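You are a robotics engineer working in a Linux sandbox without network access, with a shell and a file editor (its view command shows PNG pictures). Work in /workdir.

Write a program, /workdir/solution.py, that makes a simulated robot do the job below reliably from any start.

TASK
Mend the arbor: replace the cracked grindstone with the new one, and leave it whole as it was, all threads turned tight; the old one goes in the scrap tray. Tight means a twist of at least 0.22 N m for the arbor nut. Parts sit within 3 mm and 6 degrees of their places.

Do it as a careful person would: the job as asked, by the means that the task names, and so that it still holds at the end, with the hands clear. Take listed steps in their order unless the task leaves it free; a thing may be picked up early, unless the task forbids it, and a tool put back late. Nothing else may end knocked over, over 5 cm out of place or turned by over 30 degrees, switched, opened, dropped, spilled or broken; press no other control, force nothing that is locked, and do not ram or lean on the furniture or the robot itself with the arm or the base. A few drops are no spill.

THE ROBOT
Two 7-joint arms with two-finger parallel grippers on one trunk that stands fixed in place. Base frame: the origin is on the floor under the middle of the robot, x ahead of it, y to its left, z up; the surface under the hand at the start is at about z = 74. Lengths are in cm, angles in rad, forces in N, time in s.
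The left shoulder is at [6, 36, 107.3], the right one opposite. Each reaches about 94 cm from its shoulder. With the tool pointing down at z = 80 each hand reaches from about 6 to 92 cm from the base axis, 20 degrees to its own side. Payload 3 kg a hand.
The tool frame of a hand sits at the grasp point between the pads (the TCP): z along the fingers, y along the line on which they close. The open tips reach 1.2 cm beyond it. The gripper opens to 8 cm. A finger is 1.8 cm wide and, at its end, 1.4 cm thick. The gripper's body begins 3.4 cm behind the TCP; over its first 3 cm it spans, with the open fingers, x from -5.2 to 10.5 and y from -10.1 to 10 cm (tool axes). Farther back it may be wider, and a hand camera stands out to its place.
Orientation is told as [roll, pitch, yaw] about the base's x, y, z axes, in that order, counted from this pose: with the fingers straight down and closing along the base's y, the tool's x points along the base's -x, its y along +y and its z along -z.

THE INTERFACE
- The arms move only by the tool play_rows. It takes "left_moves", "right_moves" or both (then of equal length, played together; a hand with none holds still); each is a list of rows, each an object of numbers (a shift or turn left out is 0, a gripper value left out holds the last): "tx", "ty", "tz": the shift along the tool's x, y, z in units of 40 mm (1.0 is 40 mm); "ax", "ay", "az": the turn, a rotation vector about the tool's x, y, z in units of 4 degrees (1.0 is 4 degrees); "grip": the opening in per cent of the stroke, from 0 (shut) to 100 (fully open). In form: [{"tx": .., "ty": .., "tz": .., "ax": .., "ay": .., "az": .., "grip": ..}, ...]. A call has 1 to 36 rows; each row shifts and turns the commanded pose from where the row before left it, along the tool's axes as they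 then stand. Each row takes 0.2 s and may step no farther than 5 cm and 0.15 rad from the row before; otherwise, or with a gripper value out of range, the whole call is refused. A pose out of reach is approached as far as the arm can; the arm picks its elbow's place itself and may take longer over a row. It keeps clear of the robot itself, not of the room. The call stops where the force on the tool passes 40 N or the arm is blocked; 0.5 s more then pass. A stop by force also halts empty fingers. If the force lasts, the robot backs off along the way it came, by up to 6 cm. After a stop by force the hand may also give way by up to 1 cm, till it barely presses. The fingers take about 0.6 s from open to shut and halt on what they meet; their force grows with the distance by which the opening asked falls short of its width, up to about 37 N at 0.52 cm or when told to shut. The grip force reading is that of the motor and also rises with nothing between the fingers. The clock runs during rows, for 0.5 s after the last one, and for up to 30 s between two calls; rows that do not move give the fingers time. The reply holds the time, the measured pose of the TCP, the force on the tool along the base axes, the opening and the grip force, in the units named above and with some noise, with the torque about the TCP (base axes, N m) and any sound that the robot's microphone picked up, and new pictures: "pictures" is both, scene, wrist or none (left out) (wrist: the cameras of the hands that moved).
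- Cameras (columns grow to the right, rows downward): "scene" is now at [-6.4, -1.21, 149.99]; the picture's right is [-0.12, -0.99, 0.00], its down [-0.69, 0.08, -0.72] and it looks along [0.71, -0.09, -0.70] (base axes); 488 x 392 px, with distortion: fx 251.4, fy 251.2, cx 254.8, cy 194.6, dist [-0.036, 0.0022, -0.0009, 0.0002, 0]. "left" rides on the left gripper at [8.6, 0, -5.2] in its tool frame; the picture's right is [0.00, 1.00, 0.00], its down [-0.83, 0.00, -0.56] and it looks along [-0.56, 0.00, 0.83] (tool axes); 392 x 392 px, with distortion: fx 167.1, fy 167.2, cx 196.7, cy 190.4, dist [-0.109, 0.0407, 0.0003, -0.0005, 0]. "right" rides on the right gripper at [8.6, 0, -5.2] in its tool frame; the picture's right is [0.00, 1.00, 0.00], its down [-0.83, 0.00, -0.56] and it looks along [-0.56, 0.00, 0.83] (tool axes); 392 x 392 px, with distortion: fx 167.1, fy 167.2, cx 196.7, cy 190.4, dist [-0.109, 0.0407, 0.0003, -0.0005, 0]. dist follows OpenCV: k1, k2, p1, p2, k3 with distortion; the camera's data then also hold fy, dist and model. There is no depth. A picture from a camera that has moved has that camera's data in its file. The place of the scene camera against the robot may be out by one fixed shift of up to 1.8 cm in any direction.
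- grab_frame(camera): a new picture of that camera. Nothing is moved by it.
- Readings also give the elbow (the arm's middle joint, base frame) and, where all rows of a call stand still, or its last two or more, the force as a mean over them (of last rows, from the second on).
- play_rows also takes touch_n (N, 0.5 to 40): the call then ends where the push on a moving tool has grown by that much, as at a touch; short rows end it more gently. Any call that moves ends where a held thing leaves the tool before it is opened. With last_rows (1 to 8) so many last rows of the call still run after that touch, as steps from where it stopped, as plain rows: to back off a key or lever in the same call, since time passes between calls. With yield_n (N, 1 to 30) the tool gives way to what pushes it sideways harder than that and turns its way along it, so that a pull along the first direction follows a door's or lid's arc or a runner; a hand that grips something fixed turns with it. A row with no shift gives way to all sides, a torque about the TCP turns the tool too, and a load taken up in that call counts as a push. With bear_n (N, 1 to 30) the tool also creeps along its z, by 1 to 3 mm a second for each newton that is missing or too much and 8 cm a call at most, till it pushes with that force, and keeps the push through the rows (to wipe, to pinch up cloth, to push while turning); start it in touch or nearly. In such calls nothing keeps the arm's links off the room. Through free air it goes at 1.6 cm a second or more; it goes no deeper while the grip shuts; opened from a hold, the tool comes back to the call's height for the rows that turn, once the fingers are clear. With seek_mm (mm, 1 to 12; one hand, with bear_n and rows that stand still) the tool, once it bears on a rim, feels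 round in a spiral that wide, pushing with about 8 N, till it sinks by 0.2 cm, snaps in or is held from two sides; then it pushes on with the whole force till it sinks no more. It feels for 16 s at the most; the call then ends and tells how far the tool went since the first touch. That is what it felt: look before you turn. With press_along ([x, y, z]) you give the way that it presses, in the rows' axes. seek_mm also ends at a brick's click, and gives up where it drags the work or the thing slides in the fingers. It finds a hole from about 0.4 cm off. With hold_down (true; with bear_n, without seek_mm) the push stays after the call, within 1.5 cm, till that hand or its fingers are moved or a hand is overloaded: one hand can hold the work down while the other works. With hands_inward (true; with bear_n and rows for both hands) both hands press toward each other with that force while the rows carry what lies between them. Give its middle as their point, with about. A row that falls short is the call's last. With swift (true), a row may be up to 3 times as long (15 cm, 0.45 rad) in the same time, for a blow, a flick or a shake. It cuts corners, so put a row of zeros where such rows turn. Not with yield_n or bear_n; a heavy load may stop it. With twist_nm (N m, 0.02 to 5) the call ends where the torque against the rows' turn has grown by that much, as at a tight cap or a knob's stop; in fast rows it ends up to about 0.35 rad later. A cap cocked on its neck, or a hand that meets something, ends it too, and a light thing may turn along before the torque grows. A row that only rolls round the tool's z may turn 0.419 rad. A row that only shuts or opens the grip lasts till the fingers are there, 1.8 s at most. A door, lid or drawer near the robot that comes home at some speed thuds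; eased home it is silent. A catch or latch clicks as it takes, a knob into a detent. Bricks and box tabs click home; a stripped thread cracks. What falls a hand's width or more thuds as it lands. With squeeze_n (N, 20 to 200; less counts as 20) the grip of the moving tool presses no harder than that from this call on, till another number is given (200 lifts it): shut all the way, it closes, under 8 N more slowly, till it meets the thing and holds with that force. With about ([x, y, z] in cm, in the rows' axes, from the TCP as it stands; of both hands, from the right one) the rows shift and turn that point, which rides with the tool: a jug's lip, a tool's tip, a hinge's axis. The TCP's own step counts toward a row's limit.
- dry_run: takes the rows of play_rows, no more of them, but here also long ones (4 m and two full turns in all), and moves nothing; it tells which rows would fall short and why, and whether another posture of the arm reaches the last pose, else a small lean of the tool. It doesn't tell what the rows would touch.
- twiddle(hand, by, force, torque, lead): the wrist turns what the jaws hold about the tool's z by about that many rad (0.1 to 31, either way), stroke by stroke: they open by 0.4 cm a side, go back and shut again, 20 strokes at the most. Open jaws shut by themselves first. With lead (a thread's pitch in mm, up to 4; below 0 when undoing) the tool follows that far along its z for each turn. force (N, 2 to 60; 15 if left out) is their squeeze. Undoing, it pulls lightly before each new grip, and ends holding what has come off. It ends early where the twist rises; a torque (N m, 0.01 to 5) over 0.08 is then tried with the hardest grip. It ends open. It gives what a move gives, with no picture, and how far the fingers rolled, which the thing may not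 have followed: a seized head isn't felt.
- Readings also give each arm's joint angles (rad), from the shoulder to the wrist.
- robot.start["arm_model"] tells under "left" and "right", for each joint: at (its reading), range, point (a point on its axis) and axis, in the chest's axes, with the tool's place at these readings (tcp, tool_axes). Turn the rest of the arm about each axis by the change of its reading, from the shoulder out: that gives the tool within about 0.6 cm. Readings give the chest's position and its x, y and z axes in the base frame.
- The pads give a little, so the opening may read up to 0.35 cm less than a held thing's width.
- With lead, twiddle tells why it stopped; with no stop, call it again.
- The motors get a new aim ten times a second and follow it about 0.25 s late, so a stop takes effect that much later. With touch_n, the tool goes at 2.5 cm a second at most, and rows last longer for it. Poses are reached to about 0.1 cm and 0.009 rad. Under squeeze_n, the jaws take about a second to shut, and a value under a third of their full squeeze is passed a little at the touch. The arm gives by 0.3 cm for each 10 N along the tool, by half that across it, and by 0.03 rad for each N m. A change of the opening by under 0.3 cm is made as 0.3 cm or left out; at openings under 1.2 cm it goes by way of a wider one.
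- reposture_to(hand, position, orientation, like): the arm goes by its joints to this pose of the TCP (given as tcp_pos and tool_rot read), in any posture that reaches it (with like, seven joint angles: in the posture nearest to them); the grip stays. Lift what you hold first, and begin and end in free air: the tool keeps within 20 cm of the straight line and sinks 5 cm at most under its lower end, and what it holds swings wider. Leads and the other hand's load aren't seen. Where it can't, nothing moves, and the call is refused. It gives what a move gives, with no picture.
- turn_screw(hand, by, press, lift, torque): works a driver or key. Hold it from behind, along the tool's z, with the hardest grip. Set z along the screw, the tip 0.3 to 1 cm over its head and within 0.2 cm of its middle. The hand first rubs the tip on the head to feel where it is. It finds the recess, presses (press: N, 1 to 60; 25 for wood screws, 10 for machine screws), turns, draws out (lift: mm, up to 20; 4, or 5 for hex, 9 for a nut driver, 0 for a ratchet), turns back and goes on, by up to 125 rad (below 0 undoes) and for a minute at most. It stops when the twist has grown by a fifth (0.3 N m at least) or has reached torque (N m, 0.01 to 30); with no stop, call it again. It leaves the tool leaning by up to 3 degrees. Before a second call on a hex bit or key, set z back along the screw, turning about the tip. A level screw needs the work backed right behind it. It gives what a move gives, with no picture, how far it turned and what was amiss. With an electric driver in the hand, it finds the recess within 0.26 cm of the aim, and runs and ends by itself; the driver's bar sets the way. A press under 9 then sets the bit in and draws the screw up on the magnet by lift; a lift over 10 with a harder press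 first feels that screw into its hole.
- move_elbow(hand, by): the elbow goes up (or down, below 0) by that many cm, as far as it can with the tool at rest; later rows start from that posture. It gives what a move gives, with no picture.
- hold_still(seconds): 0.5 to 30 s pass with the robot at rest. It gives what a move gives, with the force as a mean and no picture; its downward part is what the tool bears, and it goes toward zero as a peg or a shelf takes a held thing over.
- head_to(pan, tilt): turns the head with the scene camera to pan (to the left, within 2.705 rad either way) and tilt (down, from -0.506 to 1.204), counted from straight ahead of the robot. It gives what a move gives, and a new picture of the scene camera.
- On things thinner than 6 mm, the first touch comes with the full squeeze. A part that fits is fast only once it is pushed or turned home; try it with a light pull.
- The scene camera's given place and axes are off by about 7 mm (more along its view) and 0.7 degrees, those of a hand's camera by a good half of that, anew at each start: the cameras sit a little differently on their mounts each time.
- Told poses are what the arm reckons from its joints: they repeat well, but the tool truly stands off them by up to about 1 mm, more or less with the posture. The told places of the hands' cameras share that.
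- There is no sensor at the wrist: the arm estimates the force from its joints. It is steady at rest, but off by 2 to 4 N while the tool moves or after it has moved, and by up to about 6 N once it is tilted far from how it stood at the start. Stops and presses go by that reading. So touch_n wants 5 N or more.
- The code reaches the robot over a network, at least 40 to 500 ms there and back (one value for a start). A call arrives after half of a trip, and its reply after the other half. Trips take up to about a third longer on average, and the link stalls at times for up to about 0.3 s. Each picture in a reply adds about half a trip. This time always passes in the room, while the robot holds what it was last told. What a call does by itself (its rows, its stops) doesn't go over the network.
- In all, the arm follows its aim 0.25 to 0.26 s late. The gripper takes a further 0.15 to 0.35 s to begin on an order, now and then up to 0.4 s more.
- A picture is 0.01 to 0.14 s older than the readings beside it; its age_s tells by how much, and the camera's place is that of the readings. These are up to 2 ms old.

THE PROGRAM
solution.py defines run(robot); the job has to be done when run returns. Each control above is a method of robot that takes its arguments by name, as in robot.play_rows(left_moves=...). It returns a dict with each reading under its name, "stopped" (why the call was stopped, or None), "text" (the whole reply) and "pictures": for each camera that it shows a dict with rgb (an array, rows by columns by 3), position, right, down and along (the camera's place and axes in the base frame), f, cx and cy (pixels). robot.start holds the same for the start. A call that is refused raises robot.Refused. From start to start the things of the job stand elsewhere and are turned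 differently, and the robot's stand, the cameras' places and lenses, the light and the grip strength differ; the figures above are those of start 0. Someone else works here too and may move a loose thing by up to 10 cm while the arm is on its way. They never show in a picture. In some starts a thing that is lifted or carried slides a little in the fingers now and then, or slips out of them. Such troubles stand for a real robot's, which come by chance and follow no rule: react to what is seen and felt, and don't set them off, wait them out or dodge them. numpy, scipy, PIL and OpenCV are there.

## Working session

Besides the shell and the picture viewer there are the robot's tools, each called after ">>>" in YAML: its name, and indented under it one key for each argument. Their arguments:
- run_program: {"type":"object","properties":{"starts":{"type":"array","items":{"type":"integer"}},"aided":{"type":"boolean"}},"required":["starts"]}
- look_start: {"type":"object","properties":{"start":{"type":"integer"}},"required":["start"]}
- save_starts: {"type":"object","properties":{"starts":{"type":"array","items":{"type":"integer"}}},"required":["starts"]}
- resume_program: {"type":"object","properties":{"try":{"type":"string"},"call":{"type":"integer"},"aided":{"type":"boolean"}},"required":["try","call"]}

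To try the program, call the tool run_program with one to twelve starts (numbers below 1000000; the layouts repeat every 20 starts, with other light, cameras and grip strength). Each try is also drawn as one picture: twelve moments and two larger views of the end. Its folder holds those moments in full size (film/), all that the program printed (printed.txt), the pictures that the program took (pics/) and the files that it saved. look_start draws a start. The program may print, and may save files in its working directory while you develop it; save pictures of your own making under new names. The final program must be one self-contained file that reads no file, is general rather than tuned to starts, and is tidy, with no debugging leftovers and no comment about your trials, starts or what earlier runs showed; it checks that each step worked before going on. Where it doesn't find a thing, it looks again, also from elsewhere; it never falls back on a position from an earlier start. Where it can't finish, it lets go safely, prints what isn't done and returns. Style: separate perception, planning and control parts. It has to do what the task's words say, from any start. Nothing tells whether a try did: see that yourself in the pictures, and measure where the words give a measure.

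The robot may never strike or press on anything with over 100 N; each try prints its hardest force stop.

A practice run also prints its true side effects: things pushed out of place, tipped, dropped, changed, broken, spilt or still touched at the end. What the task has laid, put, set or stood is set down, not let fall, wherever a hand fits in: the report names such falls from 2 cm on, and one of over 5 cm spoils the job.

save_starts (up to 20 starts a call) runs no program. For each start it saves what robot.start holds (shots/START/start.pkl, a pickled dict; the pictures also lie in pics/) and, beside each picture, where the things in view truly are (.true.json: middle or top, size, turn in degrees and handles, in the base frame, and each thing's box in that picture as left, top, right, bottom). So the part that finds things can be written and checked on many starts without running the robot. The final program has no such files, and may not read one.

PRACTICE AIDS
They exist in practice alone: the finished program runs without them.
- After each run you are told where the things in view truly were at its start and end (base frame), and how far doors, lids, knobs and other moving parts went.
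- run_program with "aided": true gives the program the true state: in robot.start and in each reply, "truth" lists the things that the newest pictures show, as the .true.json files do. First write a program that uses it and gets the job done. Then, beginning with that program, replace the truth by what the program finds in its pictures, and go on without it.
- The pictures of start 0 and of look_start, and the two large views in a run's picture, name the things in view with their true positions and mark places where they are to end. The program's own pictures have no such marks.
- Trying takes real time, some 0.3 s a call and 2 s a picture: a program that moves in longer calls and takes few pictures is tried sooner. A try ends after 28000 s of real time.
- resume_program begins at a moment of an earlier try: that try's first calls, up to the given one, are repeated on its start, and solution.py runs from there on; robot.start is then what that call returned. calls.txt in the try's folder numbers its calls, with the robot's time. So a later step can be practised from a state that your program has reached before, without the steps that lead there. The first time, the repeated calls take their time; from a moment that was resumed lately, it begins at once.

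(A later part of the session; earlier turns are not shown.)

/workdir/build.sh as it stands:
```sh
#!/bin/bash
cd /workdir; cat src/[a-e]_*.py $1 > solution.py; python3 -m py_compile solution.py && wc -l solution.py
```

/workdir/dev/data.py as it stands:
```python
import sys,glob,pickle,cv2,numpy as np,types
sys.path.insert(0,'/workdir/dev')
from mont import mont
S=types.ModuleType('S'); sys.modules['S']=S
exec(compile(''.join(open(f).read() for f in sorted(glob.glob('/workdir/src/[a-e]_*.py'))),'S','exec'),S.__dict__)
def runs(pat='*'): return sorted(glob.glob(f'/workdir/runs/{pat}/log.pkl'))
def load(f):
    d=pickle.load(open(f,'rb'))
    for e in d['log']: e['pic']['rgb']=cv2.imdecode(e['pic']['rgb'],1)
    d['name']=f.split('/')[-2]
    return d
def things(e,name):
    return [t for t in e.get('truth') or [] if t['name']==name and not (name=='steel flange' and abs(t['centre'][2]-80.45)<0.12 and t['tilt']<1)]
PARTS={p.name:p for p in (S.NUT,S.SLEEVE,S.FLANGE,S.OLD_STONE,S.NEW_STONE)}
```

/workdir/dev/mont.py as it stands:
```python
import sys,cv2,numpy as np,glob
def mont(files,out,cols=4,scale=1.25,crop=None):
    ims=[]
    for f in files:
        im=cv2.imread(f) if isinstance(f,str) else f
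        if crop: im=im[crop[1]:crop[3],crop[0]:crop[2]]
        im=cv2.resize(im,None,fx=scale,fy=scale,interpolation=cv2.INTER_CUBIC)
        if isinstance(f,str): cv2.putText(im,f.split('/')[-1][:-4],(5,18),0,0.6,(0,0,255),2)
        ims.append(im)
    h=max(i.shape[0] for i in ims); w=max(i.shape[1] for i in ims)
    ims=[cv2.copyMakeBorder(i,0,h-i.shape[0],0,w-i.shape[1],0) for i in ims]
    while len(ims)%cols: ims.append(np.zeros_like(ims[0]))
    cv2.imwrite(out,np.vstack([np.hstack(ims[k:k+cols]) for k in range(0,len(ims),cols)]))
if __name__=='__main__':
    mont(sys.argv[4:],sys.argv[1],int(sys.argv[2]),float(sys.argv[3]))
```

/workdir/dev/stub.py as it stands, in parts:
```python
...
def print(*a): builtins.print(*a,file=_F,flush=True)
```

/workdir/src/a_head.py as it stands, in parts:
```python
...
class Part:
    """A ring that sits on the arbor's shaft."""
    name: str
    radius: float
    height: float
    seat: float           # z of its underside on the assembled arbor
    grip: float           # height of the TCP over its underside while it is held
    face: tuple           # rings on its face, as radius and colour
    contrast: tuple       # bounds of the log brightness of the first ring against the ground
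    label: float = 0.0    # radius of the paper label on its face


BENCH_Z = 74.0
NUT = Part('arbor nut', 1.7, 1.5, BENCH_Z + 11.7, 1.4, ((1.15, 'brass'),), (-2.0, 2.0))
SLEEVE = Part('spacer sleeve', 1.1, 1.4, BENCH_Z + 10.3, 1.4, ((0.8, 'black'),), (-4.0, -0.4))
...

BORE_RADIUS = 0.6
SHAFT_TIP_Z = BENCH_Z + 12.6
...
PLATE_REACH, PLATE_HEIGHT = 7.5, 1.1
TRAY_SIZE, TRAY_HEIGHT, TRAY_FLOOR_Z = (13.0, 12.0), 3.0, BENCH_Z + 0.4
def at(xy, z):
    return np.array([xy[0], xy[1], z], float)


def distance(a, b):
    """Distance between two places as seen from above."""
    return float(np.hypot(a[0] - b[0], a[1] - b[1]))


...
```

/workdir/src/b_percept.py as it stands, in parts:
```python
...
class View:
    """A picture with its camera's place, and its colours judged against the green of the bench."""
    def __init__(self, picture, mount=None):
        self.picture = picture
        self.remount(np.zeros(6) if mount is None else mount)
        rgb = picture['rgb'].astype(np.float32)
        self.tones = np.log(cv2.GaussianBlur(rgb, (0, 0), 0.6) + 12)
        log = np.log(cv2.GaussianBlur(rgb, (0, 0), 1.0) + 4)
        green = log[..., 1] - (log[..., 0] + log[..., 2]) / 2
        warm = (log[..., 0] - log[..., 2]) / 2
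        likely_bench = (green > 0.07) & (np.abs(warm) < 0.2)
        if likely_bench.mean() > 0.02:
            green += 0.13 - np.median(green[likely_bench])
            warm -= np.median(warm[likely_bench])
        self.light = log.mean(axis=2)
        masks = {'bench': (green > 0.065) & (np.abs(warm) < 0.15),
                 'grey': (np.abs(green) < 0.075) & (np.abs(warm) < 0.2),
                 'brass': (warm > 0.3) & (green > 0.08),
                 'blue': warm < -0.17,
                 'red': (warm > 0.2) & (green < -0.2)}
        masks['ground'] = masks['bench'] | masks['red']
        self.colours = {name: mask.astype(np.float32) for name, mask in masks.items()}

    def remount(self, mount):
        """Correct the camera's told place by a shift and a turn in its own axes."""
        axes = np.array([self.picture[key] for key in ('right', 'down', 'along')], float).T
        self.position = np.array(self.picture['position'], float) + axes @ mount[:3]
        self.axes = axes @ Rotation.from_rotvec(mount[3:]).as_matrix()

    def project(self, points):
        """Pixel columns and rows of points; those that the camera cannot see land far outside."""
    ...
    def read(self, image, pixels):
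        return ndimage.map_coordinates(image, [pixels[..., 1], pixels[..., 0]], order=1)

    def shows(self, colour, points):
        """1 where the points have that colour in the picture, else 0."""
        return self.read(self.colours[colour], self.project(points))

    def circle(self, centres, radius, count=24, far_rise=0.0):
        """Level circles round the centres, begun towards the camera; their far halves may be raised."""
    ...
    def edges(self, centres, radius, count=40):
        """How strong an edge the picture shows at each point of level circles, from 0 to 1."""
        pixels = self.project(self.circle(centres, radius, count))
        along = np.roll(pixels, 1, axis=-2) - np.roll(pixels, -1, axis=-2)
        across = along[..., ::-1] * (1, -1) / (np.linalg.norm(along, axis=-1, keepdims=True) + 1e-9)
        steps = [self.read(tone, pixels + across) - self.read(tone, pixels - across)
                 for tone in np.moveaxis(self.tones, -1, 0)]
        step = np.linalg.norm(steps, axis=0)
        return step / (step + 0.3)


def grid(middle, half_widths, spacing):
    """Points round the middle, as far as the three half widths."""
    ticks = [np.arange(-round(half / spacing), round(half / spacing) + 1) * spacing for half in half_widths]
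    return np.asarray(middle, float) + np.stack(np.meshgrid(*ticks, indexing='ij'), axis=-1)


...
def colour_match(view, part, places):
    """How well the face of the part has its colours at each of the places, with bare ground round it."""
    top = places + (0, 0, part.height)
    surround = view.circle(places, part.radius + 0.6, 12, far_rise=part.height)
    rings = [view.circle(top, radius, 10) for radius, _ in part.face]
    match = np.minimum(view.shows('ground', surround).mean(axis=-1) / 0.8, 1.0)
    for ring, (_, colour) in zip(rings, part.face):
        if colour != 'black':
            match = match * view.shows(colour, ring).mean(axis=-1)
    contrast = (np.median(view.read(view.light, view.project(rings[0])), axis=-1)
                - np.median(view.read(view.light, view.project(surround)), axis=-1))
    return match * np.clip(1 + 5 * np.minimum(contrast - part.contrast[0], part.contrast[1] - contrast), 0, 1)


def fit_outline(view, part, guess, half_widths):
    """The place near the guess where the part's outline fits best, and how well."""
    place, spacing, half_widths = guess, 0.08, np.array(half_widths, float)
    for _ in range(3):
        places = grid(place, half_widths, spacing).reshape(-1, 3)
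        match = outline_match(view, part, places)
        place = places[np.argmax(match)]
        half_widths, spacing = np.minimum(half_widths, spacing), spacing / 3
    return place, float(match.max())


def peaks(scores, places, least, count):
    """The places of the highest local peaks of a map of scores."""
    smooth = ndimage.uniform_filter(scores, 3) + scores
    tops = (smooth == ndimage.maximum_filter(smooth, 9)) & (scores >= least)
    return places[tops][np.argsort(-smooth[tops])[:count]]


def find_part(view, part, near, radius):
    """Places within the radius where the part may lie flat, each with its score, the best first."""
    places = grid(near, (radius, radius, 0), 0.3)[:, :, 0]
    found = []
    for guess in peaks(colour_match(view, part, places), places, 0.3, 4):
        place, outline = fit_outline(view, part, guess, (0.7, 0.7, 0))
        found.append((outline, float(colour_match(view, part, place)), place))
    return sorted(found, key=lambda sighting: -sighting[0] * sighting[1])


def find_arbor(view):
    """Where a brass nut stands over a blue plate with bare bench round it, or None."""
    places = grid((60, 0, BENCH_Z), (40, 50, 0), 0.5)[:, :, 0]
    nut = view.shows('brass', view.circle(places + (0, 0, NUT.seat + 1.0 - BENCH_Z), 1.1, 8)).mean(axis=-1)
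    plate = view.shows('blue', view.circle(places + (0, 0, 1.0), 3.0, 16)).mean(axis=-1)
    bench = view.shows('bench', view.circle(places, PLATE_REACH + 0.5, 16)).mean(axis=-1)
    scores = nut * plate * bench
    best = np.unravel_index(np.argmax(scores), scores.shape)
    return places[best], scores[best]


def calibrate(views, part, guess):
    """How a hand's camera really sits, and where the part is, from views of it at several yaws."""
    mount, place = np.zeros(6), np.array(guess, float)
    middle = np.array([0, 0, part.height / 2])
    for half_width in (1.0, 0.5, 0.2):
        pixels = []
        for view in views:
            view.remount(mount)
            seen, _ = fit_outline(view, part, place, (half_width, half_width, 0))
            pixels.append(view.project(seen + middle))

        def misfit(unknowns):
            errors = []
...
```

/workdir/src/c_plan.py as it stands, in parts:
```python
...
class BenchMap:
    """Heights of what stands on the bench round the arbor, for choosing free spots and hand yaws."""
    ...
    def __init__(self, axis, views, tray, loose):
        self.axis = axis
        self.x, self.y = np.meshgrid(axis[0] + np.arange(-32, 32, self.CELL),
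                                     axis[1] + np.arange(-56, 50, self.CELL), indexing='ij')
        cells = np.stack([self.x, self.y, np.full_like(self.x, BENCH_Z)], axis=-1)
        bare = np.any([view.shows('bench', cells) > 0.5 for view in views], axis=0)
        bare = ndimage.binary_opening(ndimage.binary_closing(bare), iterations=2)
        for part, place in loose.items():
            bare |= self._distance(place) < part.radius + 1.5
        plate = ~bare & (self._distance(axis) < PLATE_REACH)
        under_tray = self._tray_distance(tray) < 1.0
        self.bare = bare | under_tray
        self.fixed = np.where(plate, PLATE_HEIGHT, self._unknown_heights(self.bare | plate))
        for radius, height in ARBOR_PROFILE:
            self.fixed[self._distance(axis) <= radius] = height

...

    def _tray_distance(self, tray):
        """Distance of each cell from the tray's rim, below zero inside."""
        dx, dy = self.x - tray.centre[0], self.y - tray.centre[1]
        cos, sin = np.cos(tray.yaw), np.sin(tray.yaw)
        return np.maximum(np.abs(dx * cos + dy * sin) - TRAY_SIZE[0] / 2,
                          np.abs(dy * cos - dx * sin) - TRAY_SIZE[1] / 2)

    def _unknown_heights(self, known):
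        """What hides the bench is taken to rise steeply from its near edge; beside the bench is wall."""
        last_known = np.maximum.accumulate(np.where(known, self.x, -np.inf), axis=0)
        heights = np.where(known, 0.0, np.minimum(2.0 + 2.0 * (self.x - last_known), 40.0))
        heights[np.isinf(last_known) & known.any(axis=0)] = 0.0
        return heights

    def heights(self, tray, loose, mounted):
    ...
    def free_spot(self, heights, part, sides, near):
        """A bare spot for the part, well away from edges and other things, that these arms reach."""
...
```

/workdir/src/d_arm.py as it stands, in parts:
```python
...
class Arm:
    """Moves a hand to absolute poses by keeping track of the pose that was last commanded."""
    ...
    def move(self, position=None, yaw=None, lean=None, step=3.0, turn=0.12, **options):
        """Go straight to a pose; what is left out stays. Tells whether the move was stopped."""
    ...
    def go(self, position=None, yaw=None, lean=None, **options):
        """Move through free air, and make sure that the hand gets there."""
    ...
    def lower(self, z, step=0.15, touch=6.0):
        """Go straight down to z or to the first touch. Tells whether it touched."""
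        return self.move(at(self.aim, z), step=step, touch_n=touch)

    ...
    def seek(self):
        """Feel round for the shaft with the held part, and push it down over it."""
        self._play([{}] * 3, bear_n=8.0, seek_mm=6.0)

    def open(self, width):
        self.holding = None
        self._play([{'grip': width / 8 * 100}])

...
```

```bash
cd /workdir; cat > dev/p2.py <<'E'
import sys; sys.path.insert(0,'/workdir/dev')
from data import *
from multiprocessing import Pool
cv2.setNumThreads(1)
np.set_printoptions(suppress=True,precision=2,linewidth=200)
def one(f):
    d=load(f); L=d['log']; V=[S.View(e['pic']) for e in L[:7]]
    m,p,err=S.calibrate(V,S.NUT,S.at(d['axis'],S.NUT.seat)); out=[]
    mounts={'right':m,'left':None}
    for i,e in enumerate(L):
        if e['tag'] in ('lift_off','put_on') and i%3: continue
        v=S.View(e['pic'],mounts[e['side']])
        for name,part in PARTS.items():
            ts=[t for t in things(e,name) if t['foot_top_z'][0]<74.6 and e['holding']!=name]
            found=S.find_part(v,part,S.at(e['tcp'],74),24)
            hit=None
            for o,c,pl in found:
                if any(S.distance(pl,t['centre'])<1.0 for t in things(e,name)): hit=hit or (o,c,pl)
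                else: out.append(('F',name,d['name'],i,e['tag'],o,c,pl,v.project(pl),e['tcp'][2]))
            for t in ts:
                px=v.project(t['centre'])
                if S.distance(t['centre'],e['tcp'])<23 and 15<px[0]<377 and 15<px[1]<232:
                    out.append(('T',name,d['name'],i,e['tag'],*(hit[:2] if hit else (0,0)),(hit[2]-S.at(t['centre'],74)) if hit else np.array(t['centre']),px,e['tcp'][2],S.distance(t['centre'],e['tcp']),t['foot_top_z'][0],e['side']))
    return out
if __name__=='__main__':
    R=sum(Pool(2).map(one,runs(sys.argv[1] if len(sys.argv)>1 else '*')),[]); pickle.dump(R,open('/tmp/p2.pkl','wb'))
    for name in PARTS:
        T=[r for r in R if r[0]=='T' and r[1]==name]; F=[r for r in R if r[0]=='F' and r[1]==name]
        print('==',name,len(T),'outline',np.percentile([r[5] for r in T],[5,10,25,50]),'colour',np.percentile([r[6] for r in T],[5,10,25,50]),'false',len(F))
        N=[r for r in T if r[10]<2 and r[9]<84 and r[12]=='right' and r[11]<74.1]
        if N: print('  near',len(N),'min o',round(min(r[5] for r in N),2),'min c',round(min(r[6] for r in N),2),'err',np.abs([r[7] for r in N]).max(0),np.mean([r[7] for r in N],0))
        for r in sorted(T,key=lambda r:r[5]*r[6])[:5]: print('  T',*r[2:5],'%.2f %.2f'%r[5:7],r[7],r[8].round(),r[9])
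        for r in sorted(F,key=lambda r:-r[5]*r[6])[:5]: print('  F',*r[2:5],'%.2f %.2f'%r[5:7],r[7],r[8].round(),r[9])
E
time python3 dev/p2.py
```

```text
== arbor nut 129 outline [0.65 0.66 0.69 0.72] colour [0.81 1.   1.   1.  ] false 207
  near 19 min o 0.65 min c 1.0 err [0.13 0.19 0.  ] [ 0.   -0.02  0.  ]
  T 018_start13 28 scrap 0.00 0.00 [ 65.6 -22.   74.7] [108.  81.] 91.03
  T 018_start13 30 pick_up 0.00 0.00 [ 65.6 -22.   74.7] [ 77. 221.] 81.71
  T 018_start0 62 pick_up 0.52 0.50 [ 0.07 -0.02  0.  ] [363. 229.] 75.34
  T 018_start12 27 pick_up 0.47 0.58 [ 0.06 -0.02  0.  ] [315.  57.] 76.64
  T 018_start18 29 pick_up 0.57 0.56 [0.02 0.17 0.  ] [366. 216.] 76.66
  F 018_start13 28 scrap 0.64 1.00 [ 65.47 -23.03  74.  ] [105.  72.] 91.03
  F 018_start13 30 pick_up 0.62 1.00 [ 65.61 -23.15  74.  ] [ 71. 216.] 81.71
  F 018_start15 24 set_down 0.63 0.72 [78.64 18.95 74.  ] [212. 285.] 82.0
  F 018_start0 66 pick_up 0.52 0.83 [ 64.95 -24.22  74.  ] [ 43. 179.] 90.59
  F 017_start1 24 set_down 0.64 0.68 [73.29 28.75 74.  ] [240. 299.] 82.08
== spacer sleeve 112 outline [0.   0.   0.   0.66] colour [0. 0. 0. 1.] false 1215
  near 16 min o 0 min c 0 err [44.9  5.5 74.7] [ 5.66 -0.71  9.34]
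  T 017_start1 25 pick_up 0.00 0.00 [ 58.5 -33.6  74.7] [143. 196.] 90.51
  T 018_start0 27 recover 0.00 0.00 [60.4  0.2 74.7] [107. 164.] 93.57
  T 018_start0 28 pick_up 0.00 0.00 [60.4  0.2 74.7] [ 97. 174.] 90.56
  T 018_start0 29 pick_up 0.00 0.00 [60.4  0.2 74.7] [ 56. 216.] 81.68
  T 018_start0 32 set_down 0.00 0.00 [60.4  0.2 74.7] [ 59. 214.] 81.67
  F 018_start12 45 pick_up 0.62 1.00 [ 85.07 -24.23  74.  ] [216. 319.] 75.27
  F 018_start12 45 pick_up 0.62 1.00 [ 85.03 -24.7   74.  ] [212. 319.] 75.27
  F 018_start12 45 pick_up 0.60 1.00 [ 85.1  -23.44  74.  ] [223. 319.] 75.27
  F 018_start12 45 pick_up 0.60 1.00 [ 85.1  -23.44  74.  ] [223. 319.] 75.27
  F 018_start12 8 survey 0.59 0.99 [68.81  3.57 74.  ] [259. 154.] 105.02
== steel flange 58 outline [0.61 0.63 0.64 0.69] colour [1. 1. 1. 1.] false 1308
  near 18 min o 0.61 min c 1.0 err [0.12 0.12 0.  ] [0.01 0.01 0.  ]
  T 018_start13 27 scrap 0.48 0.44 [-0.04  0.92  0.  ] [318.  28.] 90.97
  T 018_start13 30 pick_up 0.56 1.00 [0.25 0.87 0.  ] [360. 214.] 81.71
  T 018_start12 20 set_down 0.61 1.00 [0.08 0.03 0.  ] [198. 202.] 80.34
  T 018_start12 32 pick_up 0.61 1.00 [ 0.03 -0.    0.  ] [199. 202.] 80.44
  T 018_start4 32 pick_up 0.63 1.00 [ 0.09 -0.07  0.  ] [193. 206.] 80.35
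  F 017_start1 39 pick_up 0.52 1.00 [ 75.54 -31.18  74.  ] [214. 330.] 75.31
  F 018_start12 45 pick_up 0.59 0.89 [87.23 -5.67 74.  ] [362. 324.] 75.27
  F 018_start4 39 pick_up 0.52 0.99 [ 73.39 -22.45  74.  ] [225. 345.] 75.35
  F 017_start1 39 pick_up 0.55 0.94 [ 75.85 -29.44  74.  ] [228. 331.] 75.31
  F 018_start0 40 recover 0.50 0.93 [75.51 29.19 74.  ] [265. 227.] 93.65
== cracked grindstone 57 outline [0.   0.22 0.45 0.5 ] colour [0.   0.   0.   0.21] false 237
  near 3 min o 0.48 min c 1.0 err [0.11 0.15 0.  ] [ 0.09 -0.12  0.  ]
  T 018_start0 45 set_down 0.41 0.00 [-0.43 -0.07  0.  ] [199. 196.] 82.05
  T 018_start0 66 pick_up 0.00 0.00 [73.  12.3 75.6] [266. 224.] 90.59
  T 018_start12 24 set_down 0.49 0.00 [ 0.19 -0.27  0.  ] [200. 200.] 82.12
  T 018_start12 30 put_on 0.49 0.00 [-0.11  0.32  0.  ] [349.  77.] 92.59
  T 018_start12 36 put_on 0.49 0.00 [-0.11  0.29  0.  ] [349.  77.] 92.56
  F 017_start1 23 set_down 0.41 0.39 [62.4  27.09 74.  ] [271. 232.] 90.65
  F 018_start12 39 pick_up 0.34 0.46 [ 67.98 -12.11  74.  ] [302. 295.] 75.33
  F 017_start1 9 survey 0.42 0.29 [61.59 27.46 74.  ] [311. 116.] 104.89
  F 018_start0 33 scrap 0.43 0.27 [66.72 28.92 74.  ] [258. 167.] 105.01
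  F 018_start0 32 set_down 0.37 0.29 [66.17 26.93 74.  ] [296. 245.] 81.67
== new grindstone 116 outline [0.48 0.58 0.7  0.73] colour [0.34 0.73 0.94 1.  ] false 49
  near 10 min o 0.66 min c 0.83 err [0.11 0.23 0.  ] [ 0.02 -0.03  0.  ]
  T 018_start13 26 scrap 0.00 0.00 [ 74.1 -27.6  75.2] [ 99. 212.] 92.98
  T 018_start13 29 pick_up 0.00 0.00 [ 74.1 -27.6  75.2] [ 94. 222.] 90.6
  T 018_start15 2 look_round 0.00 0.00 [ 78.  -26.4  75.2] [216. 203.] 91.17
  T 018_start15 9 survey 0.00 0.00 [ 78.  -26.4  75.2] [117. 167.] 104.9
  T 018_start4 3 look_round 0.00 0.00 [68.  -9.3 75.2] [173. 207.] 91.18
  F 018_start13 26 scrap 0.65 1.00 [ 73.92 -28.67  74.  ] [ 97. 207.] 92.98
  F 018_start13 29 pick_up 0.64 1.00 [ 74.03 -28.7   74.  ] [ 91. 217.] 90.6
  F 018_start9 25 pick_up 0.60 0.97 [37.09  7.28 74.  ] [298. 176.] 90.62
  F 018_start9 36 put_on 0.53 1.00 [36.99  7.24 74.  ] [337.  78.] 92.57
  F 018_start9 42 put_on 0.53 1.00 [37.01  7.25 74.  ] [336.  79.] 92.64
real	2m20.542s
user	3m49.064s
sys	0m28.840s
```

```bash
cd /workdir; cat > dev/p3.py <<'E'
import sys; sys.path.insert(0,'/workdir/dev')
from data import *
np.set_printoptions(suppress=True,precision=2,linewidth=200)
R={}
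for f in runs():
    d=load(f); L=d['log']; V=[S.View(e['pic']) for e in L[:7]]
    m,p,err=S.calibrate(V,S.NUT,S.at(d['axis'],S.NUT.seat))
    for i,e in enumerate(L):
        if e['side']!='right': continue
        v=S.View(e['pic'],m)
        rgb=e['pic']['rgb'].astype(np.float32); log=np.log(cv2.GaussianBlur(rgb,(0,0),0.7)+4)
        g=log[...,1]-(log[...,0]+log[...,2])/2; w=(log[...,0]-log[...,2])/2; b=(g>0.07)&(abs(w)<0.2)
        g+=0.13-np.median(g[b]); w-=np.median(w[b]); li=log.max(2)
        for name,part in PARTS.items():
            for t in things(e,name):
                px=v.project(t['centre'])
                if t['foot_top_z'][0]>74.6 or e['holding']==name or not(25<px[0]<367 and 25<px[1]<222) or S.distance(t['centre'],e['tcp'])>23: continue
                if name=='new grindstone' and S.distance(t['centre'],d['axis'])<10 and e['tag']!='pick_up': continue
                pl,o=S.fit_outline(v,part,S.at(t['centre'],t['foot_top_z'][0]),(0.25,0.25,0)); top=pl+(0,0,part.height)
                su=v.project(v.circle(pl,part.radius+0.6,12,part.height)); ls=np.median(v.read(li,su))
                for r in [x for x,_ in part.face]+[0.25]:
                    px=v.project(v.circle(top,r,10))
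                    R.setdefault((name,'tray' if t['foot_top_z'][0]>74.2 else '',r),[]).append([np.median(v.read(g,px)),np.median(v.read(w,px)),np.median(v.read(li,px))-ls,np.ptp(v.read(li,px))])
for k in sorted(R):
    a=np.array(R[k]); q=np.percentile(a,[0,50,100],axis=0).T
    print(k,len(a),'green',q[0],'warm',q[1],'light',q[2],'ptp',q[3])
E
python3 dev/p3.py
```

```text
('arbor nut', '', 0.25) 200 green [0.05 0.4  0.59] warm [0.29 0.9  1.06] light [-1.32 -0.88 -0.5 ] ptp [0.11 0.46 1.35]
('arbor nut', '', 1.15) 200 green [0.25 0.32 0.41] warm [0.37 0.63 0.74] light [0.32 0.73 1.13] ptp [0.   0.11 5.36]
('cracked grindstone', '', 0.25) 5 green [-0.02  0.    0.04] warm [0.03 0.06 0.08] light [-1.91 -1.66 -1.32] ptp [0.26 0.61 0.87]
('cracked grindstone', '', 1.3) 5 green [-0.06 -0.06 -0.04] warm [-0.21 -0.2  -0.2 ] light [-0.32 -0.3  -0.08] ptp [0.04 0.21 0.27]
('cracked grindstone', '', 2.4) 5 green [-0.    0.    0.01] warm [0.02 0.02 0.02] light [-0.16 -0.14  0.13] ptp [0.23 0.31 0.45]
('cracked grindstone', 'tray', 0.25) 48 green [-0.04 -0.    0.04] warm [-0.02  0.03  0.07] light [-1.75 -1.34 -0.91] ptp [0.25 0.56 1.03]
('cracked grindstone', 'tray', 1.3) 48 green [-0.06 -0.05 -0.05] warm [-0.21 -0.18 -0.17] light [-0.49 -0.38 -0.11] ptp [0.03 0.06 4.88]
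('cracked grindstone', 'tray', 2.4) 48 green [-0.02 -0.    0.01] warm [0.   0.04 0.05] light [-0.3  -0.12  0.05] ptp [0.23 0.35 5.1 ]
('new grindstone', '', 0.25) 79 green [-0.07  0.01  0.1 ] warm [-0.18  0.03  0.09] light [-1.93 -0.04  0.35] ptp [0.15 0.41 2.16]
('new grindstone', '', 1.3) 79 green [-0.11 -0.08 -0.04] warm [-0.65 -0.6  -0.5 ] light [0.5  0.63 1.02] ptp [0.02 0.07 0.37]
('new grindstone', '', 2.4) 79 green [-0.02 -0.    0.01] warm [-0.06 -0.01  0.04] light [0.8  1.01 1.36] ptp [0.01 0.1  5.56]
('spacer sleeve', '', 0.25) 133 green [-0.13 -0.01  0.09] warm [-0.14 -0.04  0.04] light [-2.58 -2.06 -1.59] ptp [0.14 0.61 1.27]
('spacer sleeve', '', 0.8) 133 green [-0.05 -0.03 -0.  ] warm [-0.07 -0.02  0.  ] light [-0.75 -0.42  0.14] ptp [0.04 0.12 4.15]
('steel flange', '', 0.25) 64 green [-0.02  0.05  0.11] warm [-0.06 -0.01  0.03] light [-1.22 -0.91 -0.62] ptp [0.11 0.34 0.78]
('steel flange', '', 1.3) 64 green [-0.02 -0.01  0.  ] warm [-0.06 -0.02  0.01] light [0.11 0.42 1.16] ptp [0.01 0.13 5.05]
```

```bash
cd /workdir; python3 - <<'E'
f='/workdir/src/a_head.py'; s=open(f).read()
s=s.replace("""    face: tuple           # rings on its face, as radius and colour
    contrast: tuple       # bounds of the log brightness of the first ring against the ground
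""","""    face: tuple           # rings on its face: radius, colour, least and most log brightness over the ground's
""")
a=s.index("NUT = Part"); b=s.index("BORE_RADIUS")
s=s[:a]+"""NUT = Part('arbor nut', 1.7, 1.5, BENCH_Z + 11.7, 1.4, ((1.15, 'brass', -0.5, 9), (0.2, 'any', -9, 0.0)))
SLEEVE = Part('spacer sleeve', 1.1, 1.4, BENCH_Z + 10.3, 1.4, ((0.85, 'grey', -1.6, 0.35), (0.2, 'any', -9, -1.0)))
FLANGE = Part('steel flange', 1.9, 0.9, BENCH_Z + 9.4, 1.4, ((1.3, 'grey', -0.3, 9), (0.2, 'any', -9, -0.2)))
OLD_STONE = Part('cracked grindstone', 2.8, 2.5, BENCH_Z + 6.9, 2.7,
                 ((2.4, 'grey', -1.0, 0.5), (1.3, 'blue', -1.0, 0.3), (0.2, 'any', -9, -0.4)), label=1.95)
NEW_STONE = Part('new grindstone', 2.8, 2.5, BENCH_Z + 6.9, 2.7,
                 ((2.4, 'grey', 0.4, 9), (1.3, 'blue', 0.1, 9)), label=1.95)

"""+s[b:]
open(f,'w').write(s)
f='/workdir/src/b_percept.py'; s=open(f).read()
s=s.replace("self.light = log.mean(axis=2)","self.light = log.max(axis=2)").replace("'blue': warm < -0.17","'blue': warm < -0.11").replace("(0, 0), 1.0) + 4","(0, 0), 0.8) + 4")
s=s.replace("masks['ground'] = masks['bench'] | masks['red']","masks.update(ground=masks['bench'] | masks['red'], any=np.ones(green.shape))")
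a=s.index("        along = np.roll"); b=s.index("def grid")
s=s[:a]+'''        along = np.roll(pixels, 1, axis=-2) - np.roll(pixels, -1, axis=-2)
        along /= np.linalg.norm(along, axis=-1, keepdims=True) + 1e-9
        across = along[..., ::-1] * (1, -1)
        step = np.maximum(self._step(pixels, across) - self._step(pixels, along), 0)
        return step / (step + 0.3)

    def _step(self, pixels, way):
        return np.linalg.norm([self.read(tone, pixels + way) - self.read(tone, pixels - way)
                               for tone in np.moveaxis(self.tones, -1, 0)], axis=0)


'''+s[b:]
a=s.index("    top = places + (0, 0, part.height)\n    surround"); b=s.index("def fit_outline")
s=s[:a]+'''    surround = view.project(view.circle(places, part.radius + 0.6, 12, far_rise=part.height))
    ground_light = np.median(view.read(view.light, surround), axis=-1, keepdims=True)
    match = np.minimum(view.read(view.colours['ground'], surround).mean(axis=-1) / 0.7, 1.0)
    for radius, colour, darkest, lightest in part.face:
        ring = view.project(view.circle(places + (0, 0, part.height), radius, 10))
        light = view.read(view.light, ring) - ground_light
        match = match * (view.read(view.colours[colour], ring) * (darkest < light) * (light < lightest)).mean(axis=-1)
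    sight = view.position - places
    return match * (sight[..., 2] > 0.5 * np.linalg.norm(sight, axis=-1))


'''+s[b:]
s=s.replace("(radius, radius, 0), 0.3)","(radius, radius, 0), 0.25)").replace("(0.7, 0.7, 0))","(0.55, 0.55, 0))")
open(f,'w').write(s)
E
sed -i "s/if S.distance(t\['centre'\],e\['tcp'\])<23 and/if e['side']=='right' and S.distance(t['centre'],e['tcp'])<23 and/; s/        v=S.View(e\['pic'\],mounts/        if e['side']=='left' or e['holding'] and e['tag']=='pick_up': continue\n&/" dev/p2.py; time python3 dev/p2.py
```

```text
== arbor nut 120 outline [0.63 0.64 0.67 0.7 ] colour [0.99 1.   1.   1.  ] false 468
  near 19 min o 0.62 min c 1.0 err [0.12 0.19 0.  ] [ 0.   -0.02  0.  ]
  T 017_start1 20 set_down 0.59 0.80 [-0.16 -0.    0.  ] [365. 186.] 80.34
  T 017_start1 32 pick_up 0.60 1.00 [-0.12 -0.02  0.  ] [363. 185.] 80.5
  T 018_start18 12 set_down 0.62 1.00 [-0.06  0.05  0.  ] [192. 199.] 80.41
  T 018_start18 59 pick_up 0.62 1.00 [-0.01  0.    0.  ] [193. 199.] 80.41
  T 018_start12 44 pick_up 0.62 1.00 [ 0.   -0.05  0.  ] [200. 206.] 80.33
  F 018_start15 19 set_down 0.35 0.77 [ 69.98 -34.9   74.  ] [ 68. 211.] 90.53
  F 018_start12 32 pick_up 0.28 0.83 [ 69.6  -26.82  74.  ] [227. 246.] 80.44
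  F 018_start12 20 set_down 0.28 0.61 [ 69.66 -26.69  74.  ] [227. 247.] 80.34
  F 018_start5 9 survey 0.43 0.32 [ 51.81 -18.58  74.  ] [105. 161.] 105.05
  F 018_start18 11 set_down 0.19 0.71 [ 70.3  -31.32  74.  ] [195. 221.] 90.58
== spacer sleeve 95 outline [0.59 0.6  0.62 0.64] colour [1. 1. 1. 1.] false 503
  near 16 min o 0.59 min c 0.99 err [0.16 0.24 0.  ] [ 0.06 -0.01  0.  ]
  T 018_start0 51 pick_up 0.00 0.00 [60.4  0.2 74.7] [367. 220.] 81.71
  T 018_start0 55 pick_up 0.00 0.00 [60.4  0.2 74.7] [368. 219.] 81.67
  T 018_start9 26 pick_up 0.55 0.95 [-0.    0.13  0.  ] [32. 70.] 81.67
  T 018_start9 25 pick_up 0.58 1.00 [-0.04  0.09  0.  ] [102.  75.] 90.62
  T 018_start18 26 set_down 0.59 1.00 [0.04 0.1  0.  ] [ 34. 118.] 82.12
  F 018_start0 51 pick_up 0.34 0.84 [59.38 -1.57 74.  ] [352. 208.] 81.71
  F 018_start0 55 pick_up 0.34 0.81 [59.36 -1.59 74.  ] [352. 207.] 81.67
  F 018_start12 16 set_down 0.28 0.93 [ 67.75 -17.87  74.  ] [234. 250.] 80.34
  F 018_start4 16 set_down 0.29 0.89 [ 58.22 -23.3   74.  ] [227. 256.] 80.31
  F 018_start5 16 set_down 0.29 0.89 [ 43.03 -18.15  74.  ] [231. 252.] 80.41
== steel flange 53 outline [0.59 0.61 0.62 0.67] colour [1. 1. 1. 1.] false 1099
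  near 18 min o 0.56 min c 1.0 err [0.12 0.14 0.  ] [0.01 0.01 0.  ]
  T 018_start12 32 pick_up 0.56 1.00 [ 0.05 -0.01  0.  ] [199. 202.] 80.44
  T 018_start12 20 set_down 0.57 1.00 [0.1  0.01 0.  ] [198. 202.] 80.34
  T 018_start0 61 pick_up 0.59 1.00 [ 0.1 -0.1  0. ] [193. 198.] 80.37
  T 018_start0 24 set_down 0.59 1.00 [ 0.06 -0.07  0.  ] [193. 198.] 80.39
  T 018_start4 32 pick_up 0.60 1.00 [ 0.09 -0.07  0.  ] [193. 206.] 80.35
  F 018_start18 48 pick_up 0.39 0.57 [50.01  2.98 74.  ] [262. 235.] 80.42
  F 018_start0 31 set_down 0.36 0.50 [76.01 28.58 74.  ] [266. 239.] 90.57
  F 018_start0 19 set_down 0.25 0.71 [79.03 -1.82 74.  ] [185. 239.] 90.68
  F 018_start18 16 set_down 0.37 0.48 [50.26  2.42 74.  ] [257. 237.] 80.35
  F 018_start18 16 set_down 0.38 0.43 [49.23  4.33 74.  ] [276. 232.] 80.35
== cracked grindstone 40 outline [0.35 0.39 0.41 0.46] colour [0.34 0.45 0.99 1.  ] false 19
  near 3 min o 0.43 min c 1.0 err [0.11 0.16 0.  ] [ 0.08 -0.12  0.  ]
  T 018_start4 25 pick_up 0.00 0.00 [54.2  5.7 75.6] [373.  36.] 90.7
  T 018_start4 36 put_on 0.38 0.34 [0.26 0.53 0.  ] [375.  99.] 92.52
  T 018_start4 30 put_on 0.40 0.34 [0.25 0.47 0.  ] [374.  98.] 92.59
  T 018_start4 48 put_on 0.42 0.34 [0.24 0.52 0.  ] [373. 100.] 92.56
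  T 018_start12 49 tighten 0.39 0.46 [0.08 0.4  0.  ] [362.  76.] 90.61
  F 018_start18 21 lift_off 0.35 0.24 [ 73.64 -12.25  74.  ] [212. 233.] 90.61
  F 018_start0 75 recover 0.33 0.22 [ 83.2  -29.27  74.  ] [176. 225.] 93.63
  F 018_start4 11 set_down 0.27 0.28 [78.7  -8.83 74.  ] [307. 236.] 90.63
  F 018_start4 43 pick_up 0.27 0.27 [79.07 -8.59 74.  ] [307. 238.] 90.56
  F 017_start1 8 survey 0.23 0.30 [65.88 -6.77 74.  ] [213. 160.] 104.93
== new grindstone 112 outline [0.49 0.6  0.68 0.7 ] colour [0.55 0.86 1.   1.  ] false 1
  near 10 min o 0.66 min c 0.95 err [0.11 0.24 0.  ] [ 0.03 -0.02  0.  ]
  T 018_start15 2 look_round 0.00 0.00 [ 78.  -26.4  75.2] [217. 203.] 91.17
  T 018_start15 9 survey 0.00 0.00 [ 78.  -26.4  75.2] [117. 167.] 104.9
  T 018_start4 3 look_round 0.00 0.00 [68.  -9.3 75.2] [173. 207.] 91.18
  T 017_start1 12 set_down 0.39 0.50 [ 0.11 -0.02  0.  ] [204.  52.] 80.35
  T 018_start0 3 look_round 0.52 0.46 [0.03 0.   0.  ] [309.  25.] 91.04
  F 018_start9 23 set_down 0.22 0.22 [42.33 27.56 74.  ] [266. 231.] 90.59
real	2m26.010s
user	4m20.011s
sys	0m13.979s
```

```bash
cd /workdir; python3 - <<'E'
f='/workdir/src/b_percept.py'; s=open(f).read()
a=s.index("def peaks")
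s=s[:a]+'''def peaks(scores, places, least, count):
    """The places of the highest local peaks of a map of scores."""
    smooth = ndimage.uniform_filter(scores, 3) + scores
    tops = (smooth == ndimage.maximum_filter(smooth, 9)) & (scores >= least)
    return places[tops][np.argsort(-smooth[tops])[:count]]


def find_part(views, part, near, radius):
    """The middle of the underside of the part, if a view shows it lying flat round that place, else None."""
    places = grid(near, (radius, radius, 0), 0.25)[:, :, 0]
    best, best_score = None, 0.0
    for view in views:
        for guess in peaks(colour_match(view, part, places), places, 0.3, 6):
            place, outline = fit_outline(view, part, guess, (0.55, 0.55, 0))
            colour = colour_match(view, part, place)
            if outline > part.least_outline and colour > 0.4 and outline * colour > best_score:
                best, best_score = place, outline * colour
    return best


def find_arbor(views):
    """Where a brass nut stands over a blue plate with bare bench round it, or None."""
    places = grid((60, 0, BENCH_Z), (45, 60, 0), 0.5)[:, :, 0]
    best, best_score = None, 0.25
    for view in views:
        nut = view.shows('brass', view.circle(places + (0, 0, NUT.seat + 1.0 - BENCH_Z), 1.1, 8)).mean(axis=-1)
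        plate = view.shows('blue', view.circle(places + (0, 0, 1.0), 3.0, 16)).mean(axis=-1)
        bench = view.shows('bench', view.circle(places, PLATE_REACH + 0.5, 16)).mean(axis=-1)
        scores = ndimage.uniform_filter(nut * plate * bench, 3)
        if scores.max() > best_score:
            best, best_score = places.reshape(-1, 3)[np.argmax(scores), :2], scores.max()
    return best


@dataclass
class Tray:
    centre: np.ndarray
    size: np.ndarray
    yaw: float

    def rim_distance(self, x, y):
        """Distance of places from the tray's outer wall, below zero inside."""
        dx, dy, cos, sin = x - self.centre[0], y - self.centre[1], np.cos(self.yaw), np.sin(self.yaw)
        return np.maximum(np.abs(dx * cos + dy * sin) - self.size[0] / 2,
                          np.abs(dy * cos - dx * sin) - self.size[1] / 2)


def find_tray(views, near, radius):
    """The red tray, from the view that shows its footprint most nearly whole, or None."""
    places = grid(at(near, BENCH_Z + 0.1), (radius, radius, 0), 0.2)[:, :, 0]
    best, least_error = None, 1.0
    for view in views:
        outlines, _ = cv2.findContours(view.colours['red'].astype(np.uint8), cv2.RETR_EXTERNAL, cv2.CHAIN_APPROX_NONE)
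        for outline in outlines:
            if cv2.contourArea(outline) < 300:
                continue
            hull = cv2.fillConvexPoly(np.zeros_like(view.light), cv2.convexHull(outline), 1.0)
            inside = np.all([view.read(hull, view.project(places + (0, 0, z))) > 0.5
                             for z in (0, TRAY_HEIGHT - 0.2)], axis=0)
            if inside.any():
                centre, size, angle = cv2.minAreaRect(places[inside][:, :2].astype(np.float32))
                error = np.abs(np.sort(size) - np.sort(TRAY_SIZE)).max()
                if error < least_error:
                    best, least_error = Tray(np.array(centre), np.array(size), np.radians(angle)), error
    return best


def calibrate(views, part, guess):
    """How a hand's camera really sits and where the part is, from views at several yaws; None if they disagree."""
    mount, place = np.zeros(6), np.array(guess, float)
    middle = np.array([0, 0, part.height / 2])

    def misfit(unknowns, pixels):
        errors = []
        for view, pixel in zip(views, pixels):
            view.remount(unknowns[:6])
            errors.extend(view.project(at(unknowns[6:], place[2]) + middle) - pixel)
        return np.concatenate([errors, unknowns[:3] / 0.8, unknowns[3:6] / 0.016])

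    for half_width in (1.6, 0.5, 0.2):
        sightings = [fit_outline(view, part, place, (half_width, half_width, 0)) for view in views]
        pixels = [view.project(seen + middle) for view, (seen, _) in zip(views, sightings)]
        fit = optimize.least_squares(misfit, [*mount, *place[:2]], args=(pixels,), loss='soft_l1', f_scale=0.5,
                                     x_scale='jac')
        mount, place = fit.x[:6], at(fit.x[6:], place[2])
        errors = np.abs(misfit(fit.x, pixels)[:-6])
    if np.median([match for _, match in sightings]) < part.least_outline or errors.mean() > 0.8:
        return None
    return mount, place
'''
open(f,'w').write(s)
f='/workdir/src/a_head.py'; s=open(f).read()
s=s.replace("""    label: float = 0.0    # radius of the paper label on its face
""","""    label: float = 0.0    # radius of the paper label on its face
    least_outline: float = 0.45     # edge strength below which a sighting is not believed
""").replace("(0.2, 'any', -9, -0.4)), label=1.95)","(0.2, 'any', -9, -0.4)), 1.95, 0.3)").replace("0.1, 9)), label=1.95)","0.1, 9)), 1.95)")
open(f,'w').write(s)
f='/workdir/src/c_plan.py'; s=open(f).read()
a=s.index("    def _tray_distance"); b=s.index("    def _unknown_heights")
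s=s[:a]+s[b:]
s=s.replace("self._tray_distance(tray)","tray.rim_distance(self.x, self.y)"); open(f,'w').write(s)
E
cat > dev/p4.py <<'E'
import sys; sys.path.insert(0,'/workdir/dev')
from data import *
np.set_printoptions(suppress=True,precision=2,linewidth=200)
ims=[]
for f in runs():
    d=load(f); L=d['log']; V=[S.View(e['pic']) for e in L[:7]]
    g=S.find_arbor(V[:1]); m,p=S.calibrate(V,S.NUT,S.at(g,S.NUT.seat))
    V=[S.View(e['pic'],m) for e in L[7:10]]
    T=[t for e in L[7:10] for t in things(e,'scrap tray')][0]
    tr=S.find_tray(V,p,42); st=S.find_part(V,S.NEW_STONE,S.at(p,74),42)
    o=[]
    for e in L:
        if e['tag']=='set_down' and e['part']=='cracked grindstone' and e['holding'] and e['side']=='right':
            t2=S.find_tray([S.View(e['pic'],m)],tr.centre,20); o+=[t2 and (t2.centre-T['centre'][:2],t2.size)]
    print(d['name'],g-d['axis'],p[:2]-d['axis'],'tray',tr.centre-T['centre'][:2],tr.size,round((np.degrees(tr.yaw)-T['yaw']+45)%90-45,1),st,o)
    M=S.BenchMap(p[:2],V,tr,{S.NEW_STONE:st}); loose={S.NEW_STONE:st}
    for part in (S.NUT,S.SLEEVE,S.FLANGE):
        loose[part]=M.free_spot(M.heights(tr,loose,[]),part,('right',),p)
    H=M.heights(tr,loose,[]); im=cv2.applyColorMap(np.clip(np.sqrt(H/20)*255,0,255).astype(np.uint8),cv2.COLORMAP_VIRIDIS); im[(H==0)&~M.bare]=60
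    ims.append(im[::-1,::-1].copy())
mont(ims,'view/m.png',3,2.8)
E
time python3 dev/p4.py
```

```text
017_start1 [ 0.03 -0.52] [-0.03 -0.02] tray [-0.11  0.06] [11.97 13.14] 0.6 [ 51.9  -25.68  74.  ] [(array([-0.13, -0.03]), array([12.02, 13.12]))]
018_start0 [-0.48 -0.41] [ 0.06 -0.08] tray [0.13 0.08] [13.14 12.14] 0.2 [ 57.02 -19.26  74.  ] [None]
018_start12 [0.   0.04] [ 0.04 -0.01] tray [0.2  0.28] [12.08 13.34] 0.4 [ 81.5  -30.13  74.  ] [(array([0.19, 0.11]), array([12.14, 13.09]))]
018_start13 [-0.51  0.02] [-0.01 -0.08] tray [ 0.13 -0.07] [13.04 12.07] 0.2 [ 74.17 -27.59  74.  ] [(array([0.21, 0.19]), array([12.9 , 11.69]))]
018_start15 [-0.04  0.49] [-0.04  0.07] tray [0.31 0.16] [12.07 13.09] -0.5 [ 78.14 -26.42  74.  ] [(array([0.04, 0.13]), array([12.08, 13.17]))]
018_start18 [-0.51 -0.54] [-0.01 -0.02] tray [0.12 0.21] [11.97 13.2 ] 0.5 [ 57.81 -43.77  74.  ] [(array([0.1 , 0.02]), array([12.14, 13.15]))]
018_start4 [0.5  0.01] [ 0.09 -0.04] tray [0.27 0.18] [12.15 13.24] 0.1 [68.22 -9.23 74.  ] [(array([ 0.19, -0.02]), array([12.11, 13.09]))]
018_start5 [ 0.02 -0.01] [ 0.06 -0.01] tray [0.15 0.23] [13.03 12.08] -0.4 [ 40.11 -40.24  74.  ] [(array([0.12, 0.04]), array([13.16, 12.08]))]
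018_start9 [-0.   -0.51] [-0.04  0.01] tray [0.03 0.05] [13.2  12.19] 0.1 [40.14 -8.98 74.  ] [(array([0.05, 0.05]), array([13.19, 12.13]))]
real	0m20.925s
user	0m20.214s
sys	0m0.912s
```

View /workdir/view/m.png

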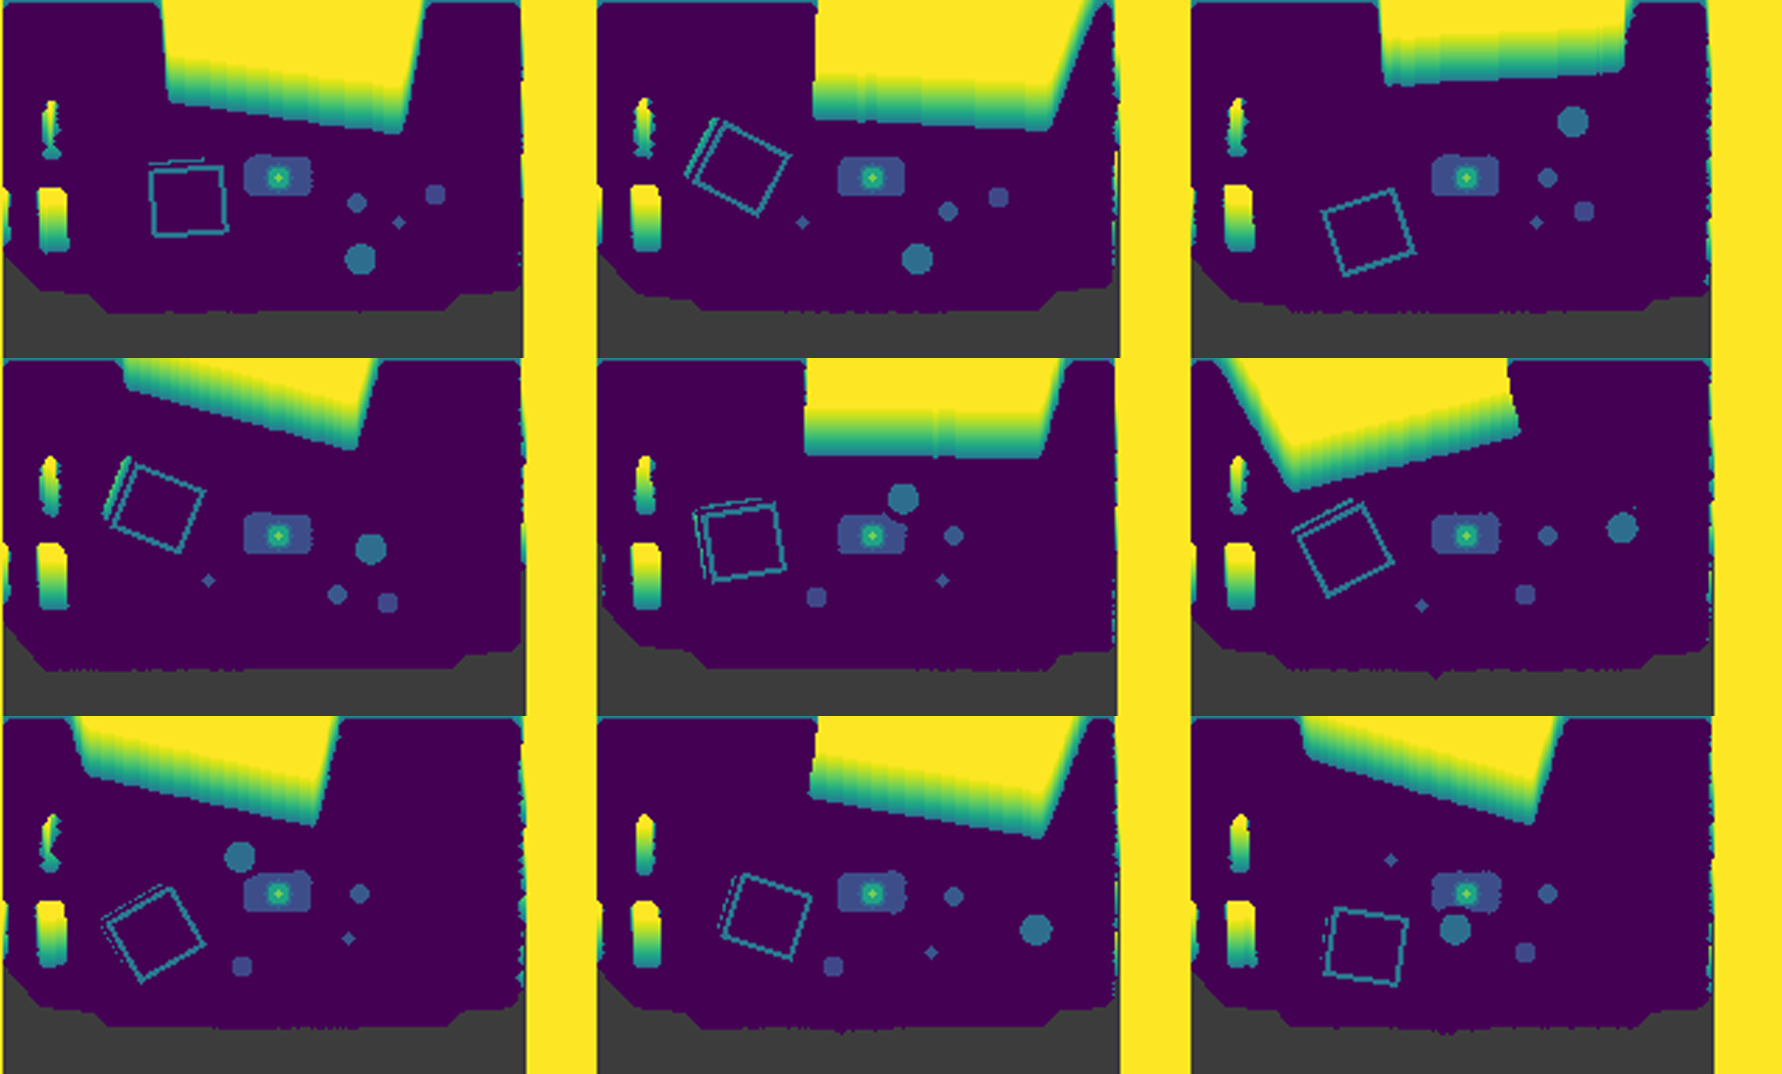

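```bash
cd /workdir; python3 - <<'E'
import sys; sys.path.insert(0,'/workdir/dev')
from data import *
d=load('runs/018_start15/log.pkl'); print(d['axis'],[(e['t'],e['tag']) for e in d['log'] if e['part']=='arbor nut'])
print(pickle.load(open('shots/5/start.pkl','rb'))['arm_model']['left']['range'])
E
grep -n grab runs/018_start15/calls.txt | tail -6
cat > dev/t1.py <<'E'

def run(robot):
    A=Arm(robot,'right'); ax=np.array([71.54,-21.0])
    def s(tag):
        t=[t for t in robot.grab_frame(camera='right')['truth'] if t['name']=='arbor nut'][0]
        print(tag,(A.position-at(ax,88)).round(2),A.reading['right_force'],t['centre'],t['tilt'],[x[:150] for x in A.reading['text'].split('\n') if not x.startswith(('t:','left','right_','chest','head','right joints','stop'))])
    for d in ((0,0),(0.15,0),(0.25,0),(-0.35,0),(0.5,0)):
        A.move(at(A.aim,89.5),step=0.3); A.go(at(ax+d,89.0)); A.lower(87.2,touch=8); s('down %s'%(d,))
        A.move(A.aim+(0,0,0.4),step=0.2); A.seek(); s('  seek')
E
./build.sh dev/t1.py
```

```text
[ 71.5352774  -20.99401932] [(219.5, 'lift_off'), (223.6, 'set_down'), (232.2, 'set_down'), (417.9, 'pick_up'), (423.1, 'pick_up'), (428.9, 'pick_up'), (433.9, 'put_on'), (438.3, 'put_on'), (441.4, 'put_on')]
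[[-2.86234, 2.86234], [-1.72788, 1.72788], [-2.86234, 2.86234], [0.10472, 3.03687], [-2.86234, 2.86234], [-0.57596, 3.12414], [-3.64774, 2.07694]]
229:229 423.3 s grab_frame
233:233 429.1 s grab_frame
236:236 434.2 s grab_frame
239:239 438.6 s grab_frame
242:242 441.6 s grab_frame
328:328 644.0 s grab_frame
745 solution.py
```

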